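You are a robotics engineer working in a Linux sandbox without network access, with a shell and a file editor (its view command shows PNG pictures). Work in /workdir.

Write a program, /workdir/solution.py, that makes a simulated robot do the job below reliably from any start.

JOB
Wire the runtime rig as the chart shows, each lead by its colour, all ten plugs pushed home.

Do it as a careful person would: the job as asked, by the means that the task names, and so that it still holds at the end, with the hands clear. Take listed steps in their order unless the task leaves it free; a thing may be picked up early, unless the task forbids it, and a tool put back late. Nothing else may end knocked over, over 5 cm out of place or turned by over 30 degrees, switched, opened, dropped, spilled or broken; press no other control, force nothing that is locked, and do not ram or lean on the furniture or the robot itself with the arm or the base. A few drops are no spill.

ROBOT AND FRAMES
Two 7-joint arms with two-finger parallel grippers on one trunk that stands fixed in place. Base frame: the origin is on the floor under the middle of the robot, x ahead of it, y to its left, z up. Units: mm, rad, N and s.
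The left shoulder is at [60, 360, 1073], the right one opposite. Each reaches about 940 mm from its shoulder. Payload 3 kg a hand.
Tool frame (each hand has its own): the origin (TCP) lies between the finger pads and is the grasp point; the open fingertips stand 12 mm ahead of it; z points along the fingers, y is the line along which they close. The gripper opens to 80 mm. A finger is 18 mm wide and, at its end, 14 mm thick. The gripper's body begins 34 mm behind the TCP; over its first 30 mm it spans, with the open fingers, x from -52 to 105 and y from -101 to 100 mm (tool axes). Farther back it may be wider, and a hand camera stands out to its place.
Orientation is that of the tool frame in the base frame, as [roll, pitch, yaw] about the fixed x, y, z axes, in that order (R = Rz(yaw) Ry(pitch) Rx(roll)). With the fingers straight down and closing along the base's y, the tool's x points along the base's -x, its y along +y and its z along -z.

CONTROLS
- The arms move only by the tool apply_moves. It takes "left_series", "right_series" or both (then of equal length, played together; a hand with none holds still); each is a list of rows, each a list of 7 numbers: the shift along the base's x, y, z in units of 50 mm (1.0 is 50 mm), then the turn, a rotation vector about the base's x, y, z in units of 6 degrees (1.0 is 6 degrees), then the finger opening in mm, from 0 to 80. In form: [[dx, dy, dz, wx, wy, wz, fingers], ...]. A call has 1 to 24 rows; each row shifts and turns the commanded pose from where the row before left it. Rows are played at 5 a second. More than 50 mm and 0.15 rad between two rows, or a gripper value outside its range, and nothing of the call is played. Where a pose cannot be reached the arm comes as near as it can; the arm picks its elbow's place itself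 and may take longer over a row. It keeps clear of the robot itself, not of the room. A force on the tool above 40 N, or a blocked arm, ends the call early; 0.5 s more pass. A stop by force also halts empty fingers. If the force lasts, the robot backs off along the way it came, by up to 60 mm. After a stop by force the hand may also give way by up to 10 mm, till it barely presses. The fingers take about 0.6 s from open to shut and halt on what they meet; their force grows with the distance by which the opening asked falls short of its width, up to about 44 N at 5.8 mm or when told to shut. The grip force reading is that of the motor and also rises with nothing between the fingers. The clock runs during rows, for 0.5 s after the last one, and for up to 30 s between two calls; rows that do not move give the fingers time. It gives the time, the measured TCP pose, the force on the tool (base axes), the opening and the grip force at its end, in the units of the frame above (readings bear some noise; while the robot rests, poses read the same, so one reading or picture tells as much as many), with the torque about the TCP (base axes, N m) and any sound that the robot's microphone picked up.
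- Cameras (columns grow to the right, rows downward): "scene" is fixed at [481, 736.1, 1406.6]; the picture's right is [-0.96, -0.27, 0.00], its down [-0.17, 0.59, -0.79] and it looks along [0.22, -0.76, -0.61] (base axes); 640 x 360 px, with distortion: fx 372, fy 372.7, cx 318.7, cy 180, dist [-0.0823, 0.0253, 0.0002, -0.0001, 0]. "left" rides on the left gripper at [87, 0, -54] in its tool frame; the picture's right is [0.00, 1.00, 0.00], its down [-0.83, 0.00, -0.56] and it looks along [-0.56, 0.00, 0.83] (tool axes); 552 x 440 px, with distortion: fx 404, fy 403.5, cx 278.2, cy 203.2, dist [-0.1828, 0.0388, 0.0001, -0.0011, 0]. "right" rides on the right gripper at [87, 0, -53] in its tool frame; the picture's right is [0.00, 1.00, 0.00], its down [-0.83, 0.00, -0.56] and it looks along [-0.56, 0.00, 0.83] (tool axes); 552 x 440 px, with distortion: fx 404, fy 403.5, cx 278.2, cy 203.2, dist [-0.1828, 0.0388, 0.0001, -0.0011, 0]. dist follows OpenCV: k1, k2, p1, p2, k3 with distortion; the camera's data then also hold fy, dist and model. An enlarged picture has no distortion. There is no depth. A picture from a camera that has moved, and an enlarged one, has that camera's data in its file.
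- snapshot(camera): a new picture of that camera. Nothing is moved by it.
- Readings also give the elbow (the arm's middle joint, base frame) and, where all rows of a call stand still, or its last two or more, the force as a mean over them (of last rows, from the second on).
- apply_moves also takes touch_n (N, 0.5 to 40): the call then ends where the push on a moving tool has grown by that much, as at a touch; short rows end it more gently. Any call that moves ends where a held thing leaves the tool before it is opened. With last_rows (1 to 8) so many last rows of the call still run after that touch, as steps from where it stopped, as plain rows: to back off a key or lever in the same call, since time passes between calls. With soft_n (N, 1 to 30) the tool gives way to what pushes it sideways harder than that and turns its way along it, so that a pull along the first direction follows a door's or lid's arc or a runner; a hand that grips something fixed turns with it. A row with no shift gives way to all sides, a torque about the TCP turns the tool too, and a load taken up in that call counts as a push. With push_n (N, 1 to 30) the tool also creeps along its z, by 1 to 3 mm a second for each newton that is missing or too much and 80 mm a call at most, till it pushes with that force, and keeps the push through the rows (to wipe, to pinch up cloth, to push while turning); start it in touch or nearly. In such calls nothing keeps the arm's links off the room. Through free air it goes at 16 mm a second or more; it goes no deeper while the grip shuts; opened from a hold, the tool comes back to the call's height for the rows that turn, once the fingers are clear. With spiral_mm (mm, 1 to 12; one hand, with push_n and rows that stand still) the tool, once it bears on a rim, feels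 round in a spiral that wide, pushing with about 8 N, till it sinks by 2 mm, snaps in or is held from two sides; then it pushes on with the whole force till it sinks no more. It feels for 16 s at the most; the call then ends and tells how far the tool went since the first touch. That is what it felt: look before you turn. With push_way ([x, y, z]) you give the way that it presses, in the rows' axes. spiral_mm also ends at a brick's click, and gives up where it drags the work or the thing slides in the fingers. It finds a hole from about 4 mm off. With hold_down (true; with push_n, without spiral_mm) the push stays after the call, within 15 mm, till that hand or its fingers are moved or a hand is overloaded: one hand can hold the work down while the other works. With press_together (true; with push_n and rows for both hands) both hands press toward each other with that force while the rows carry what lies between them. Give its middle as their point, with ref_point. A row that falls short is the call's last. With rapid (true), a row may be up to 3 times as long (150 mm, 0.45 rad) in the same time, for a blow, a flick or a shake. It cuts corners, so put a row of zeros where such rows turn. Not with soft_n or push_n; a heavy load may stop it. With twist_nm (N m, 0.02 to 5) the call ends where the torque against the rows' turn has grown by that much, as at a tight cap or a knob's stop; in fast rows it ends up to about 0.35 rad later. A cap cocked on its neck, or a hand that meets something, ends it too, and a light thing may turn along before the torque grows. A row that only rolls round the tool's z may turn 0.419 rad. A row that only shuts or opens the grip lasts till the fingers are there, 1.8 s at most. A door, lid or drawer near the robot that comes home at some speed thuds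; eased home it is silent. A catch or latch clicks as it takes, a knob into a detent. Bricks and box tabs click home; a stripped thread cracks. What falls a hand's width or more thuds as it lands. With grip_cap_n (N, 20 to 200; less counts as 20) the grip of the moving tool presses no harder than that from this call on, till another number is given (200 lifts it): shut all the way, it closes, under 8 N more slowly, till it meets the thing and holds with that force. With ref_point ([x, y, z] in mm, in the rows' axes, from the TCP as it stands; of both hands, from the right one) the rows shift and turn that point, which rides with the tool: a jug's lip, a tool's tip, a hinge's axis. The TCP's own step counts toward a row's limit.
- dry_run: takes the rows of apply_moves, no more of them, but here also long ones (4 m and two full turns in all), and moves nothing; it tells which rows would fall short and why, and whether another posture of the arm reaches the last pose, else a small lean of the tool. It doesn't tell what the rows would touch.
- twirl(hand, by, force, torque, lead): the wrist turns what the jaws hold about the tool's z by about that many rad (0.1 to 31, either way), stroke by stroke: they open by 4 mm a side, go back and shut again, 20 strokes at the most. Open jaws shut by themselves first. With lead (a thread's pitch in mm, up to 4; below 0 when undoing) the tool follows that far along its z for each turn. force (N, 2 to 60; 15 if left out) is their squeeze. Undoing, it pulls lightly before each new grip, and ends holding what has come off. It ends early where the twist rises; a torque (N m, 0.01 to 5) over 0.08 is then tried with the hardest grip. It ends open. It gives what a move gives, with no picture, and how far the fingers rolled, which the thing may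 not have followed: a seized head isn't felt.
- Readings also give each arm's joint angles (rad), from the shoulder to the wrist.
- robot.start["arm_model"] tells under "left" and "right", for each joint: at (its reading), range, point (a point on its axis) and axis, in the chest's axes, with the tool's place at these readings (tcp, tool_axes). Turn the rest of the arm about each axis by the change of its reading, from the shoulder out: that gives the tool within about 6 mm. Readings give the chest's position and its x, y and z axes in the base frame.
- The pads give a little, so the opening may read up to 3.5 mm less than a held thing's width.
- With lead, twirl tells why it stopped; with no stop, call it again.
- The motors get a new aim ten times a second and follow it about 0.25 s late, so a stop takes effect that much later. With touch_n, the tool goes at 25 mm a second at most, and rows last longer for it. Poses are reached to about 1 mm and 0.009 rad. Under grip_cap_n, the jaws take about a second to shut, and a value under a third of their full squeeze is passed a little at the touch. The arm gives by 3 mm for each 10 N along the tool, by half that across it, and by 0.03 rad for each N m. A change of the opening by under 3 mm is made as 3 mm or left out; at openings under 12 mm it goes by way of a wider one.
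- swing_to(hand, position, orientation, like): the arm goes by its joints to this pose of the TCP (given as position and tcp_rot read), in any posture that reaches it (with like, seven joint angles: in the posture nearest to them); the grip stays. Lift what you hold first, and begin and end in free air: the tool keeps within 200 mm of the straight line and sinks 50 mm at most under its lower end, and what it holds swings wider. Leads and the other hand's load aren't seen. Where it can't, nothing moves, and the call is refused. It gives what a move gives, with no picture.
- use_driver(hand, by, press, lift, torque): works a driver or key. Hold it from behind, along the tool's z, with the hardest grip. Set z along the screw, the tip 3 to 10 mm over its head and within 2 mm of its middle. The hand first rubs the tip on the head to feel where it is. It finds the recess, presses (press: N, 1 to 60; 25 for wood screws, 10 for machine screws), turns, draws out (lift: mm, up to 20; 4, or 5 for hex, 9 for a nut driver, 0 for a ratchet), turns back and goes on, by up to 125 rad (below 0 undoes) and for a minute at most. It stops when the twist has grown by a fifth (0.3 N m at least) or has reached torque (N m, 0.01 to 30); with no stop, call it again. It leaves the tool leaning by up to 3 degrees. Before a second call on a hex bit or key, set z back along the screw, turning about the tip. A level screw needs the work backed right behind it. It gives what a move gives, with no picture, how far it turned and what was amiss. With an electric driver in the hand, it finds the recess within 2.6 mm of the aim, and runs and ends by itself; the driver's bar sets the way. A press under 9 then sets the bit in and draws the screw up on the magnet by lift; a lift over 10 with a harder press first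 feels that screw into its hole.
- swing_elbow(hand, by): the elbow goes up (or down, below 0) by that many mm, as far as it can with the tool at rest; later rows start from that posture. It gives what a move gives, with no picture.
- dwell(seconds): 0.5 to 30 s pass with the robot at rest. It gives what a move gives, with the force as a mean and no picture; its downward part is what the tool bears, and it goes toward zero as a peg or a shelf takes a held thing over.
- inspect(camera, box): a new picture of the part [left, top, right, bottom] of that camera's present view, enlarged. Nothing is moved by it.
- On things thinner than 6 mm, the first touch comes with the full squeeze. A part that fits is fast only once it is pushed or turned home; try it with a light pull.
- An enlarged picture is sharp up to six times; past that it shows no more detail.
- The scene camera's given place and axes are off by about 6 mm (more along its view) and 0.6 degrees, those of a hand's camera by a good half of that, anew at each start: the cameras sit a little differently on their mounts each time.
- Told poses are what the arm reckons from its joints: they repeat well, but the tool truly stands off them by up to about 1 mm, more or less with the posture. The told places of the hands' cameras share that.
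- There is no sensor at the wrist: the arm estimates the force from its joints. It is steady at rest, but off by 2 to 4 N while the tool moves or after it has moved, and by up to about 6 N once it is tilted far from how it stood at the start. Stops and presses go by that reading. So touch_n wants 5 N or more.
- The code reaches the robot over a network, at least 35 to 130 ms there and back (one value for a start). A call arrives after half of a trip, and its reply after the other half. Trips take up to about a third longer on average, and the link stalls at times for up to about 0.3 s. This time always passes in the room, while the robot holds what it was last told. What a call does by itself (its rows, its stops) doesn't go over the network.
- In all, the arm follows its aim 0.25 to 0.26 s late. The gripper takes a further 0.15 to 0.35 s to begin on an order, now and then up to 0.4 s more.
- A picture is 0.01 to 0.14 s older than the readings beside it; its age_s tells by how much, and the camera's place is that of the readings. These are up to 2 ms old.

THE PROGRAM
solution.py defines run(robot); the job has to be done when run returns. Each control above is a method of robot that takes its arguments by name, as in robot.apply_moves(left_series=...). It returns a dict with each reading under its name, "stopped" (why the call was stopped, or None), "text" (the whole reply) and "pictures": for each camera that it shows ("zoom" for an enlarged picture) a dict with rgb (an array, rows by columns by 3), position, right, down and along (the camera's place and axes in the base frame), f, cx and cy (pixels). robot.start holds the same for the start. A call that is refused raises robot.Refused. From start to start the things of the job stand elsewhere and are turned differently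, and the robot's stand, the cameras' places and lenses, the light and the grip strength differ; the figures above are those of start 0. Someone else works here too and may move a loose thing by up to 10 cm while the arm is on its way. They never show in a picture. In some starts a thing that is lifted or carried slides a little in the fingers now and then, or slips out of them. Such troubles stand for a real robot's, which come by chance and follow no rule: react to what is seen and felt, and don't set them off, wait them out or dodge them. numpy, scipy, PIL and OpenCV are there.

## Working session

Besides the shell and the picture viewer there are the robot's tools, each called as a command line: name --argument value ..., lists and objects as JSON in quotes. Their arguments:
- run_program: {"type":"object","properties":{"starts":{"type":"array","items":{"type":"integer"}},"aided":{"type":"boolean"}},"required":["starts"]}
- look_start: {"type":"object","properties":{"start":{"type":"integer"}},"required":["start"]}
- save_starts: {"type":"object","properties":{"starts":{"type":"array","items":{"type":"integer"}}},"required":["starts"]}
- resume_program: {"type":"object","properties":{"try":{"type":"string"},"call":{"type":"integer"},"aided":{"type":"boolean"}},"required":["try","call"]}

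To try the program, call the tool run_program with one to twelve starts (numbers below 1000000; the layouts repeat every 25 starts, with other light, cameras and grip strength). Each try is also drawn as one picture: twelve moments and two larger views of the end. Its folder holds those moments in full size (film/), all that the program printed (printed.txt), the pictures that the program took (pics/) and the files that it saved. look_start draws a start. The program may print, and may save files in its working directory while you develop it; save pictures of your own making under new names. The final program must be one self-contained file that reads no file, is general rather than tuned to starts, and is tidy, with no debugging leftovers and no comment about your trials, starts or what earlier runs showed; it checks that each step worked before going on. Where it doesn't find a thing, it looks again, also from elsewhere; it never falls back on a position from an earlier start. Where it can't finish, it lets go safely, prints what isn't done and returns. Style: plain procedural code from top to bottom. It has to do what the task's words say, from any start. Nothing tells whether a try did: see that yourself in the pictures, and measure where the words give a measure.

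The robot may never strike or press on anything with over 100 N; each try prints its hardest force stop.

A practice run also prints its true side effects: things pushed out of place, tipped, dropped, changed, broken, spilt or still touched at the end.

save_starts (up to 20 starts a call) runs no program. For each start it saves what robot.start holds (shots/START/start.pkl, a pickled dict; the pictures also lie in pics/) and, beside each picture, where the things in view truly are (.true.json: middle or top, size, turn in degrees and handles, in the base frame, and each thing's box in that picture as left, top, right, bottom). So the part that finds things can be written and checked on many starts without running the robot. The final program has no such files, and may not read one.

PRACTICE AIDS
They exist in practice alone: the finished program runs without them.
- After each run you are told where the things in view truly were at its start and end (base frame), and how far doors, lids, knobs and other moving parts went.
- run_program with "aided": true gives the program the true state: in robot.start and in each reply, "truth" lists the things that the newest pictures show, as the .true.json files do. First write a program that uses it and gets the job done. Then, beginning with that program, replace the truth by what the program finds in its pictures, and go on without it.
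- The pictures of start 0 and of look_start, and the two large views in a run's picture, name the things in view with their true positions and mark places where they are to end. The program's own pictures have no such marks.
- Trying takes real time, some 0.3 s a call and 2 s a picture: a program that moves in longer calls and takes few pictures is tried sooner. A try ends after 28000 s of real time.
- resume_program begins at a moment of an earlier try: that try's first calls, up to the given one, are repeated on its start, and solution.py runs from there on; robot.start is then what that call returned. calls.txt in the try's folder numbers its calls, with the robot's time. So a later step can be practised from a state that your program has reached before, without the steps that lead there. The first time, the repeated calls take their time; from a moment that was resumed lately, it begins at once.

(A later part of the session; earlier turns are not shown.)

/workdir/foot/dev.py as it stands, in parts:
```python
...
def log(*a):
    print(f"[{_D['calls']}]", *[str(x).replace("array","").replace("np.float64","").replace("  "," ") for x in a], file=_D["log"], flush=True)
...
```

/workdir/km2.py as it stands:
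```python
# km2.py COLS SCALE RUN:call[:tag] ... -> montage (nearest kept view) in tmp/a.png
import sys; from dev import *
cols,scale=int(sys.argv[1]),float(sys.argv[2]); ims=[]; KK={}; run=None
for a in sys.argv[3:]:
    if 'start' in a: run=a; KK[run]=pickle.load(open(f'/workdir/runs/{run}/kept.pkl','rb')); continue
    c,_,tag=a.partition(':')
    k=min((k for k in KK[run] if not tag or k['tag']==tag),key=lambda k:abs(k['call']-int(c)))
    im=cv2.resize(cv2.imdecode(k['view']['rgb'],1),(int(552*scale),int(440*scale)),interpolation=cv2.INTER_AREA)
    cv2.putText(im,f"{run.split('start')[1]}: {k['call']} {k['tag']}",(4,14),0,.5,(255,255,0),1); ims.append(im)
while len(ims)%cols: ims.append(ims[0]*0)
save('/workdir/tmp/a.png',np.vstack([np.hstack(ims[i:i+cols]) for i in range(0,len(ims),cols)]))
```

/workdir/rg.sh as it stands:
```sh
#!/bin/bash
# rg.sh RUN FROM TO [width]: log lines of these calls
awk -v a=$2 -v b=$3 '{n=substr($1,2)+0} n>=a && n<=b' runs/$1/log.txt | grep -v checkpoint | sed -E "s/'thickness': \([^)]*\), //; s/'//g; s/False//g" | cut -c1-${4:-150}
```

run_program --starts '[26,29,31,33,38,35,27,32,43,45,36,46]' --aided true

```text
start 26: the program ran to its end; ended at 998 s after 610 calls; force stops 1, the hardest at 40 N; side effects: none; picture: runs/021_start26/film.png
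truly, at the start (base frame, mm): black lead middle [526.0, -21.0, 745.0]; black plug middle [616.0, 37.0, 746.0], turned -76.0 degrees; black plug middle [627.0, -30.0, 746.0], turned -74.0 degrees; red lead middle [526.0, 179.0, 743.0]; red plug middle [628.0, 197.0, 746.0], turned -98.0 degrees; red plug middle [619.0, 132.0, 746.0], turned -98.0 degrees; yellow lead middle [540.0, -101.0, 744.0]; yellow plug middle [638.0, -107.0, 746.0], turned -112.0 degrees; yellow plug middle [619.0, -168.0, 746.0], turned -113.0 degrees; green lead middle [527.0, -385.0, 743.0]; green plug middle [630.0, -386.0, 746.0], turned -110.0 degrees; green plug middle [608.0, -448.0, 746.0], turned -110.0 degrees; white lead middle [563.0, -214.0, 743.0]; white plug middle [665.0, -224.0, 746.0], turned -114.0 degrees; white plug middle [638.0, -284.0, 746.0], turned -114.0 degrees; bench supply middle [814.0, 140.0, 795.0], turned -86.0 degrees
truly, at the end (base frame, mm): black lead middle [641.0, 47.0, 765.0]; black plug middle [715.0, 160.0, 782.0], turned -85.0 degrees; black plug middle [729.0, -36.0, 782.0], turned -90.0 degrees; red lead middle [631.0, 56.0, 759.0]; red plug middle [719.0, 105.0, 782.0], turned -86.0 degrees; red plug middle [728.0, 18.0, 782.0], turned -90.0 degrees; yellow lead middle [667.0, -77.0, 772.0]; yellow plug middle [719.0, -89.0, 778.0], turned -79.0 degrees; yellow plug middle [725.0, -163.0, 782.0], turned -89.0 degrees; green lead middle [685.0, -273.0, 768.0]; green plug middle [727.0, -217.0, 782.0], turned -90.0 degrees; green plug middle [727.0, -355.0, 782.0], turned -91.0 degrees; white lead middle [635.0, -340.0, 767.0]; white plug middle [727.0, -271.0, 782.0], turned -90.0 degrees; white plug middle [727.0, -411.0, 782.0], turned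 -91.0 degrees; alcohol bottle middle [775.0, 515.0, 830.0], turned -80.0 degrees
Not sure: a plug on the driver did not look fully home.

start 29: the program ran to its end; ended at 1066 s after 642 calls; force stops 0; side effects: none; picture: runs/021_start29/film.png
truly, at the start (base frame, mm): black lead middle [613.0, 57.0, 743.0]; black plug middle [703.0, 109.0, 746.0], turned -78.0 degrees; black plug middle [716.0, 45.0, 746.0], turned -78.0 degrees; red lead middle [632.0, 227.0, 743.0]; red plug middle [733.0, 252.0, 746.0], turned -94.0 degrees; red plug middle [727.0, 186.0, 746.0], turned -94.0 degrees; yellow lead middle [588.0, -103.0, 743.0]; yellow plug middle [676.0, -54.0, 746.0], turned -80.0 degrees; yellow plug middle [688.0, -119.0, 746.0], turned -80.0 degrees; green lead middle [555.0, -311.0, 743.0]; green plug middle [657.0, -323.0, 746.0], turned -115.0 degrees; green plug middle [629.0, -383.0, 746.0], turned -115.0 degrees; white lead middle [644.0, -259.0, 743.0]; white plug middle [738.0, -217.0, 746.0], turned -84.0 degrees; white plug middle [744.0, -283.0, 746.0], turned -84.0 degrees; runtime logger middle [850.0, -332.0, 795.0], turned -90.0 degrees
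truly, at the end (base frame, mm): black lead middle [693.0, 115.0, 766.0]; black plug middle [778.0, 210.0, 782.0], turned -89.0 degrees; black plug middle [779.0, 22.0, 782.0], turned -90.0 degrees; red lead middle [683.0, 115.0, 763.0]; red plug middle [778.0, 155.0, 782.0], turned -90.0 degrees; red plug middle [779.0, 76.0, 782.0], turned -90.0 degrees; yellow lead middle [679.0, -58.0, 765.0]; yellow plug middle [775.0, -32.0, 782.0], turned -91.0 degrees; yellow plug middle [769.0, -98.0, 782.0], turned -97.0 degrees; green lead middle [683.0, -236.0, 769.0]; green plug middle [763.0, -151.0, 782.0], turned -98.0 degrees; green plug middle [778.0, -303.0, 782.0], turned -90.0 degrees; white lead middle [682.0, -264.0, 767.0]; white plug middle [756.0, -205.0, 782.0], turned -98.0 degrees; white plug middle [776.0, -359.0, 782.0], turned -91.0 degrees; runtime logger middle [851.0, -332.0, 795.0], turned -90.0 degrees

start 31: the program ran to its end; ended at 824 s after 511 calls; force stops 0; side effects: none; picture: runs/021_start31/film.png
truly, at the start (base frame, mm): black lead middle [611.0, 108.0, 743.0]; black plug middle [714.0, 121.0, 746.0], turned -102.0 degrees; black plug middle [701.0, 56.0, 746.0], turned -102.0 degrees; red lead middle [572.0, 195.0, 744.0]; red plug middle [674.0, 175.0, 746.0], turned -120.0 degrees; red plug middle [640.0, 116.0, 747.0], turned -120.0 degrees; yellow lead middle [557.0, -43.0, 744.0]; yellow plug middle [647.0, 5.0, 746.0], turned -78.0 degrees; yellow plug middle [655.0, -53.0, 746.0], turned -78.0 degrees; green lead middle [578.0, -308.0, 743.0]; green plug middle [653.0, -238.0, 746.0], turned -65.0 degrees; green plug middle [680.0, -298.0, 746.0], turned -65.0 degrees; white lead middle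 [630.0, -53.0, 743.0]; white plug middle [723.0, -12.0, 746.0], turned -85.0 degrees; white plug middle [729.0, -78.0, 746.0], turned -84.0 degrees; runtime logger middle [846.0, -287.0, 795.0], turned -90.0 degrees
truly, at the end (base frame, mm): black lead middle [693.0, 163.0, 767.0]; black plug middle [777.0, 261.0, 782.0], turned -90.0 degrees; black plug middle [777.0, 67.0, 782.0], turned -90.0 degrees; red lead middle [682.0, 165.0, 762.0]; red plug middle [778.0, 205.0, 782.0], turned -90.0 degrees; red plug middle [777.0, 121.0, 782.0], turned -90.0 degrees; yellow lead middle [681.0, -26.0, 767.0]; yellow plug middle [774.0, 13.0, 783.0], turned -89.0 degrees; yellow plug middle [774.0, -64.0, 782.0], turned -90.0 degrees; green lead middle [688.0, -204.0, 767.0]; green plug middle [777.0, -118.0, 782.0], turned -90.0 degrees; green plug middle [773.0, -266.0, 782.0], turned -86.0 degrees; white lead middle [692.0, -227.0, 768.0]; white plug middle [777.0, -172.0, 782.0], turned -90.0 degrees; white plug middle [776.0, -321.0, 782.0], turned -88.0 degrees; runtime logger middle [848.0, -289.0, 795.0], turned -87.0 degrees

start 33: the program ran to its end; ended at 1738 s after 844 calls; force stops 0; side effects: none; picture: runs/021_start33/film.png
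truly, at the start (base frame, mm): black lead middle [471.0, 122.0, 743.0]; black plug middle [558.0, 178.0, 746.0], turned -76.0 degrees; black plug middle [574.0, 114.0, 746.0], turned -76.0 degrees; red lead middle [474.0, 304.0, 743.0]; red plug middle [578.0, 300.0, 746.0], turned -111.0 degrees; red plug middle [554.0, 238.0, 746.0], turned -111.0 degrees; yellow lead middle [514.0, 15.0, 743.0]; yellow plug middle [604.0, 61.0, 746.0], turned -82.0 degrees; yellow plug middle [613.0, -4.0, 746.0], turned -82.0 degrees; green lead middle [470.0, -251.0, 743.0]; green plug middle [543.0, -179.0, 746.0], turned -64.0 degrees; green plug middle [572.0, -239.0, 746.0], turned -64.0 degrees; white lead middle [408.0, 38.0, 741.0]; white plug middle [510.0, 27.0, 746.0], turned -116.0 degrees; white plug middle [482.0, -33.0, 746.0], turned -115.0 degrees; runtime logger middle [750.0, -232.0, 795.0], turned -90.0 degrees
truly, at the end (base frame, mm): black lead middle [593.0, 214.0, 767.0]; black plug middle [677.0, 311.0, 782.0], turned -90.0 degrees; black plug middle [679.0, 121.0, 782.0], turned -90.0 degrees; red lead middle [582.0, 214.0, 763.0]; red plug middle [677.0, 255.0, 782.0], turned -90.0 degrees; red plug middle [679.0, 175.0, 782.0], turned -90.0 degrees; yellow lead middle [581.0, 25.0, 763.0]; yellow plug middle [674.0, 66.0, 782.0], turned -89.0 degrees; yellow plug middle [674.0, -13.0, 781.0], turned -90.0 degrees; green lead middle [549.0, -256.0, 754.0]; green plug middle [526.0, -195.0, 746.0], turned -37.0 degrees; green plug middle [677.0, -203.0, 782.0], turned -90.0 degrees; white lead middle [587.0, -190.0, 760.0]; white plug middle [677.0, -122.0, 782.0], turned -89.0 degrees; white plug middle [677.0, -259.0, 782.0], turned -91.0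 degrees; runtime logger middle [751.0, -232.0, 795.0], turned -90.0 degrees
Not done: the green lead is not plugged into LUX on the sphere.
Not sure: a plug on the logger did not look fully home.
Not sure: a plug on the sphere did not look fully home.

start 38: the program ran to its end; ended at 757 s after 495 calls; force stops 0; side effects: none; picture: runs/021_start38/film.png
truly, at the start (base frame, mm): black lead middle [573.0, 101.0, 743.0]; black plug middle [672.0, 133.0, 746.0], turned -91.0 degrees; black plug middle [671.0, 67.0, 746.0], turned -91.0 degrees; red lead middle [504.0, 188.0, 743.0]; red plug middle [589.0, 248.0, 746.0], turned -74.0 degrees; red plug middle [608.0, 184.0, 746.0], turned -74.0 degrees; yellow lead middle [558.0, 6.0, 744.0]; yellow plug middle [657.0, 28.0, 746.0], turned -100.0 degrees; yellow plug middle [645.0, -37.0, 746.0], turned -100.0 degrees; green lead middle [547.0, -272.0, 743.0]; green plug middle [635.0, -219.0, 746.0], turned -78.0 degrees; green plug middle [649.0, -283.0, 746.0], turned -78.0 degrees; white lead middle [452.0, -19.0, 741.0]; white plug middle [554.0, -24.0, 746.0], turned -112.0 degrees; white plug middle [530.0, -86.0, 746.0], turned -112.0 degrees; bench supply middle [825.0, 233.0, 795.0], turned -90.0 degrees
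truly, at the end (base frame, mm): black lead middle [644.0, 163.0, 767.0]; black plug middle [728.0, 261.0, 782.0], turned -90.0 degrees; black plug middle [728.0, 67.0, 782.0], turned -90.0 degrees; red lead middle [631.0, 163.0, 762.0]; red plug middle [727.0, 205.0, 782.0], turned -90.0 degrees; red plug middle [727.0, 121.0, 782.0], turned -90.0 degrees; yellow lead middle [633.0, -30.0, 767.0]; yellow plug middle [725.0, 13.0, 782.0], turned -89.0 degrees; green lead middle [640.0, -203.0, 767.0]; green plug middle [727.0, -254.0, 782.0], turned -90.0 degrees; white lead middle [637.0, -231.0, 766.0]; white plug middle [726.0, -170.0, 782.0], turned -91.0 degrees; white plug middle [728.0, -310.0, 782.0], turned -91.0 degrees; runtime logger middle [801.0, -282.0, 795.0], turned -90.0 degrees; fume fan middle [850.0, 530.0, 845.0], turned 180.0 degrees; bench supply middle [825.0, 233.0, 795.0], turned -90.0 degrees

start 35: the program ran to its end; ended at 1085 s after 621 calls; force stops 0; side effects: none; picture: runs/021_start35/film.png
truly, at the start (base frame, mm): black lead middle [485.0, 182.0, 743.0]; black plug middle [589.0, 185.0, 746.0], turned -107.0 degrees; black plug middle [569.0, 122.0, 746.0], turned -107.0 degrees; red lead middle [489.0, 307.0, 743.0]; red plug middle [593.0, 301.0, 746.0], turned -112.0 degrees; red plug middle [568.0, 239.0, 746.0], turned -112.0 degrees; yellow lead middle [521.0, -8.0, 743.0]; yellow plug middle [613.0, 32.0, 746.0], turned -85.0 degrees; yellow plug middle [618.0, -33.0, 746.0], turned -85.0 degrees; green lead middle [518.0, -179.0, 743.0]; green plug middle [620.0, -192.0, 746.0], turned -116.0 degrees; green plug middle [591.0, -251.0, 746.0], turned -116.0 degrees; white lead middle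 [446.0, -102.0, 743.0]; white plug middle [540.0, -61.0, 746.0], turned -85.0 degrees; white plug middle [546.0, -126.0, 746.0], turned -87.0 degrees; bench supply middle [775.0, 283.0, 795.0], turned -90.0 degrees
truly, at the end (base frame, mm): black lead middle [594.0, 220.0, 770.0]; black plug middle [678.0, 311.0, 782.0], turned -89.0 degrees; black plug middle [679.0, 119.0, 782.0], turned -90.0 degrees; red lead middle [582.0, 213.0, 763.0]; red plug middle [678.0, 255.0, 782.0], turned -90.0 degrees; red plug middle [678.0, 173.0, 782.0], turned -90.0 degrees; yellow lead middle [582.0, 26.0, 765.0]; yellow plug middle [675.0, 64.0, 782.0], turned -89.0 degrees; green lead middle [586.0, -140.0, 765.0]; green plug middle [676.0, -203.0, 782.0], turned -91.0 degrees; white lead middle [586.0, -190.0, 764.0]; white plug middle [677.0, -121.0, 782.0], turned -90.0 degrees; white plug middle [676.0, -259.0, 782.0], turned -91.0 degrees; runtime logger middle [750.0, -232.0, 795.0], turned -90.0 degrees; bench supply middle [775.0, 283.0, 795.0], turned -90.0 degrees; fume fan middle [800.0, 580.0, 845.0], turned 180.0 degrees

start 27: the program ran to its end; ended at 903 s after 544 calls; force stops 0; side effects: none; picture: runs/021_start27/film.png
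truly, at the start (base frame, mm): black lead middle [634.0, 113.0, 745.0]; black plug middle [732.0, 156.0, 746.0], turned -86.0 degrees; black plug middle [731.0, 90.0, 746.0], turned -83.0 degrees; red lead middle [526.0, 191.0, 742.0]; red plug middle [618.0, 240.0, 746.0], turned -81.0 degrees; red plug middle [628.0, 175.0, 746.0], turned -81.0 degrees; yellow lead middle [573.0, 54.0, 744.0]; yellow plug middle [670.0, 32.0, 747.0], turned -124.0 degrees; yellow plug middle [644.0, -16.0, 746.0], turned -115.0 degrees; green lead middle [600.0, -235.0, 743.0]; green plug middle [699.0, -207.0, 746.0], turned -93.0 degrees; green plug middle [695.0, -273.0, 746.0], turned -93.0 degrees; white lead middle [585.0, -119.0, 743.0]; white plug middle [686.0, -103.0, 746.0], turned -100.0 degrees; white plug middle [675.0, -168.0, 746.0], turned -100.0 degrees; runtime logger middle [850.0, -232.0, 795.0], turned -90.0 degrees
truly, at the end (base frame, mm): black lead middle [681.0, 199.0, 770.0]; black plug middle [756.0, 303.0, 782.0], turned -80.0 degrees; black plug middle [779.0, 118.0, 782.0], turned -90.0 degrees; red lead middle [677.0, 199.0, 764.0]; red plug middle [766.0, 248.0, 782.0], turned -81.0 degrees; red plug middle [779.0, 172.0, 782.0], turned -90.0 degrees; yellow lead middle [682.0, 29.0, 762.0]; yellow plug middle [775.0, 63.0, 782.0], turned -89.0 degrees; yellow plug middle [774.0, -13.0, 782.0], turned -90.0 degrees; green lead middle [687.0, -138.0, 762.0]; green plug middle [777.0, -67.0, 782.0], turned -90.0 degrees; green plug middle [778.0, -204.0, 782.0], turned -90.0 degrees; white lead middle [697.0, -174.0, 764.0]; white plug middle [775.0, -121.0, 782.0], turned -90.0 degrees; white plug middle [777.0, -260.0, 782.0], turned -90.0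 degrees; runtime logger middle [851.0, -232.0, 795.0], turned -90.0 degrees

start 32: the program ran to its end; ended at 614 s after 426 calls; force stops 0; side effects: none; picture: runs/021_start32/film.png
truly, at the start (base frame, mm): black lead middle [581.0, 145.0, 744.0]; black plug middle [669.0, 200.0, 746.0], turned -77.0 degrees; black plug middle [684.0, 135.0, 746.0], turned -76.0 degrees; red lead middle [593.0, 332.0, 743.0]; red plug middle [697.0, 341.0, 746.0], turned -103.0 degrees; red plug middle [681.0, 277.0, 746.0], turned -103.0 degrees; yellow lead middle [570.0, 80.0, 744.0]; yellow plug middle [669.0, 60.0, 746.0], turned -120.0 degrees; yellow plug middle [635.0, 3.0, 746.0], turned -121.0 degrees; green lead middle [524.0, -246.0, 742.0]; green plug middle [602.0, -178.0, 746.0], turned -68.0 degrees; green plug middle [627.0, -240.0, 746.0], turned -68.0 degrees; white lead middle [607.0, -89.0, 743.0]; white plug middle [707.0, -66.0, 746.0], turned -96.0 degrees; white plug middle [700.0, -132.0, 746.0], turned -96.0 degrees; light sphere middle [850.0, -67.0, 817.0], turned -93.0 degrees
truly, at the end (base frame, mm): black lead middle [694.0, 207.0, 767.0]; black plug middle [777.0, 311.0, 782.0], turned -89.0 degrees; black plug middle [778.0, 117.0, 782.0], turned -90.0 degrees; red lead middle [686.0, 214.0, 759.0]; red plug middle [778.0, 255.0, 782.0], turned -90.0 degrees; red plug middle [777.0, 171.0, 782.0], turned -90.0 degrees; yellow lead middle [703.0, 76.0, 766.0]; yellow plug middle [774.0, 64.0, 782.0], turned -91.0 degrees; yellow plug middle [772.0, -2.0, 782.0], turned -97.0 degrees; green lead middle [684.0, -128.0, 766.0]; green plug middle [770.0, -55.0, 782.0], turned -97.0 degrees; green plug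 middle [777.0, -204.0, 782.0], turned -91.0 degrees; white lead middle [681.0, -185.0, 765.0]; white plug middle [763.0, -109.0, 782.0], turned -96.0 degrees; white plug middle [777.0, -259.0, 782.0], turned -91.0 degrees; runtime logger middle [851.0, -232.0, 795.0], turned -90.0 degrees

start 43: the program ran to its end; ended at 806 s after 505 calls; force stops 1, the hardest at 40 N; side effects: none; picture: runs/021_start43/film.png
truly, at the start (base frame, mm): black lead middle [579.0, 7.0, 743.0]; black plug middle [666.0, 63.0, 746.0], turned -76.0 degrees; black plug middle [682.0, -1.0, 746.0], turned -76.0 degrees; red lead middle [559.0, 126.0, 743.0]; red plug middle [645.0, 184.0, 746.0], turned -74.0 degrees; red plug middle [663.0, 121.0, 746.0], turned -74.0 degrees; yellow lead middle [576.0, -140.0, 743.0]; yellow plug middle [651.0, -71.0, 746.0], turned -66.0 degrees; yellow plug middle [677.0, -132.0, 746.0], turned -66.0 degrees; green lead middle [612.0, -399.0, 743.0]; green plug middle [709.0, -366.0, 746.0], turned -90.0 degrees; green plug middle [709.0, -432.0, 746.0], turned -90.0 degrees; white lead middle [588.0, -298.0, 743.0]; white plug middle [670.0, -237.0, 746.0], turned -72.0 degrees; white plug middle [691.0, -300.0, 746.0], turned -72.0 degrees
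truly, at the end (base frame, mm): black lead middle [688.0, 57.0, 767.0]; black plug middle [770.0, 154.0, 782.0], turned -85.0 degrees; black plug middle [779.0, -32.0, 782.0], turned -91.0 degrees; red lead middle [680.0, 57.0, 764.0]; red plug middle [774.0, 99.0, 782.0], turned -86.0 degrees; red plug middle [779.0, 22.0, 782.0], turned -90.0 degrees; yellow lead middle [681.0, -124.0, 766.0]; yellow plug middle [775.0, -86.0, 782.0], turned -90.0 degrees; yellow plug middle [774.0, -163.0, 782.0], turned -90.0 degrees; green lead middle [684.0, -285.0, 775.0]; green plug middle [777.0, -217.0, 782.0], turned -90.0 degrees; green plug middle [778.0, -354.0, 782.0], turned -89.0 degrees; white lead middle [704.0, -334.0, 768.0]; white plug middle [776.0, -271.0, 782.0], turned -90.0 degrees; white plug middle [777.0, -410.0, 782.0], turned -90.0 degrees; runtime logger middle [851.0, -382.0, 795.0], turned -90.0 degrees

start 45: the program ran to its end; ended at 712 s after 462 calls; force stops 0; side effects: none; picture: runs/021_start45/film.png
truly, at the start (base frame, mm): black lead middle [539.0, 126.0, 744.0]; black plug middle [639.0, 97.0, 746.0], turned -123.0 degrees; black plug middle [601.0, 43.0, 746.0], turned -125.0 degrees; red lead middle [532.0, 204.0, 744.0]; red plug middle [624.0, 253.0, 746.0], turned -81.0 degrees; red plug middle [634.0, 189.0, 746.0], turned -80.0 degrees; yellow lead middle [544.0, -72.0, 743.0]; yellow plug middle [643.0, -50.0, 746.0], turned -96.0 degrees; yellow plug middle [635.0, -115.0, 746.0], turned -96.0 degrees; green lead middle [531.0, -314.0, 743.0]; green plug middle [630.0, -284.0, 746.0], turned -92.0 degrees; green plug middle [627.0, -350.0, 746.0], turned -92.0 degrees; white lead middle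 [571.0, -184.0, 743.0]; white plug middle [667.0, -147.0, 746.0], turned -88.0 degrees; white plug middle [669.0, -213.0, 746.0], turned -88.0 degrees; bench supply middle [801.0, 190.0, 795.0], turned -89.0 degrees
truly, at the end (base frame, mm): black lead middle [632.0, 110.0, 772.0]; black plug middle [703.0, 215.0, 782.0], turned -88.0 degrees; black plug middle [727.0, 18.0, 782.0], turned -90.0 degrees; red lead middle [621.0, 107.0, 764.0]; red plug middle [705.0, 160.0, 782.0], turned -88.0 degrees; red plug middle [728.0, 72.0, 782.0], turned -90.0 degrees; yellow lead middle [631.0, -73.0, 764.0]; yellow plug middle [724.0, -36.0, 782.0], turned -91.0 degrees; yellow plug middle [724.0, -113.0, 782.0], turned -90.0 degrees; green lead middle [637.0, -246.0, 767.0]; green plug middle [727.0, -167.0, 782.0], turned -89.0 degrees; green plug middle [727.0, -305.0, 782.0], turned -89.0 degrees; white lead middle [641.0, -269.0, 768.0]; white plug middle [727.0, -221.0, 782.0], turned -91.0 degrees; white plug middle [726.0, -360.0, 782.0], turned -91.0 degrees; alcohol bottle cap middle [775.0, 565.0, 894.0], turned -80.0 degrees

start 36: the program ran to its end; ended at 848 s after 544 calls; force stops 0; side effects: none; picture: runs/021_start36/film.png
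truly, at the start (base frame, mm): black lead middle [636.0, 125.0, 743.0]; black plug middle [735.0, 162.0, 746.0], turned -84.0 degrees; black plug middle [734.0, 99.0, 746.0], turned -87.0 degrees; red lead middle [559.0, 343.0, 743.0]; red plug middle [660.0, 320.0, 746.0], turned -121.0 degrees; red plug middle [626.0, 263.0, 746.0], turned -121.0 degrees; yellow lead middle [603.0, 49.0, 743.0]; yellow plug middle [700.0, 45.0, 746.0], turned -111.0 degrees; yellow plug middle [687.0, -8.0, 746.0], turned -109.0 degrees; green lead middle [534.0, -152.0, 743.0]; green plug middle [625.0, -104.0, 746.0], turned -81.0 degrees; green plug middle [636.0, -168.0, 746.0], turned -81.0 degrees; white lead middle [634.0, -99.0, 743.0]; white plug middle [732.0, -68.0, 746.0], turned -91.0 degrees; white plug middle [730.0, -134.0, 746.0], turned -91.0 degrees; runtime logger middle [816.0, -233.0, 795.0], turned -89.0 degrees
truly, at the end (base frame, mm): black lead middle [685.0, 217.0, 771.0]; black plug middle [759.0, 307.0, 782.0], turned -89.0 degrees; black plug middle [778.0, 118.0, 782.0], turned -91.0 degrees; red lead middle [673.0, 205.0, 764.0]; red plug middle [759.0, 252.0, 782.0], turned -90.0 degrees; red plug middle [779.0, 172.0, 782.0], turned -90.0 degrees; yellow lead middle [682.0, 26.0, 764.0]; yellow plug middle [775.0, 64.0, 782.0], turned -90.0 degrees; yellow plug middle [775.0, -12.0, 782.0], turned -90.0 degrees; green lead middle [685.0, -134.0, 766.0]; green plug middle [777.0, -67.0, 782.0], turned -90.0 degrees; green plug middle [777.0, -204.0, 781.0], turned -90.0 degrees; white lead middle [686.0, -191.0, 764.0]; white plug middle [777.0, -121.0, 782.0], turned -90.0 degrees; white plug middle [777.0, -260.0, 782.0], turned -90.0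 degrees; runtime logger middle [851.0, -232.0, 795.0], turned -90.0 degrees

start 46: the program ran to its end; ended at 794 s after 492 calls; force stops 0; side effects: none; picture: runs/021_start46/film.png
truly, at the start (base frame, mm): black lead middle [527.0, 207.0, 743.0]; black plug middle [631.0, 208.0, 746.0], turned -108.0 degrees; black plug middle [610.0, 145.0, 746.0], turned -108.0 degrees; red lead middle [556.0, 349.0, 743.0]; red plug middle [660.0, 355.0, 746.0], turned -105.0 degrees; red plug middle [643.0, 292.0, 746.0], turned -105.0 degrees; yellow lead middle [528.0, -19.0, 743.0]; yellow plug middle [609.0, 41.0, 746.0], turned -73.0 degrees; yellow plug middle [629.0, -23.0, 746.0], turned -73.0 degrees; green lead middle [528.0, -289.0, 743.0]; green plug middle [590.0, -208.0, 746.0], turned -56.0 degrees; green plug middle [627.0, -263.0, 746.0], turned -56.0 degrees; white lead middle [590.0, -97.0, 743.0]; white plug middle [687.0, -63.0, 746.0], turned -89.0 degrees; white plug middle [688.0, -129.0, 746.0], turned -89.0 degrees; runtime logger middle [768.0, -233.0, 795.0], turned -90.0 degrees
truly, at the end (base frame, mm): black lead middle [643.0, 213.0, 767.0]; black plug middle [728.0, 311.0, 782.0], turned -90.0 degrees; black plug middle [728.0, 118.0, 782.0], turned -90.0 degrees; red lead middle [632.0, 214.0, 763.0]; red plug middle [728.0, 255.0, 782.0], turned -90.0 degrees; red plug middle [728.0, 172.0, 782.0], turned -90.0 degrees; yellow lead middle [632.0, 24.0, 762.0]; yellow plug middle [725.0, 63.0, 781.0], turned -90.0 degrees; yellow plug middle [724.0, -13.0, 782.0], turned -90.0 degrees; green lead middle [637.0, -149.0, 766.0]; green plug middle [727.0, -67.0, 782.0], turned -90.0 degrees; green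 plug middle [724.0, -210.0, 782.0], turned -87.0 degrees; white lead middle [644.0, -171.0, 768.0]; white plug middle [727.0, -121.0, 782.0], turned -91.0 degrees; white plug middle [727.0, -266.0, 782.0], turned -88.0 degrees; runtime logger middle [798.0, -234.0, 795.0], turned -87.0 degrees
```

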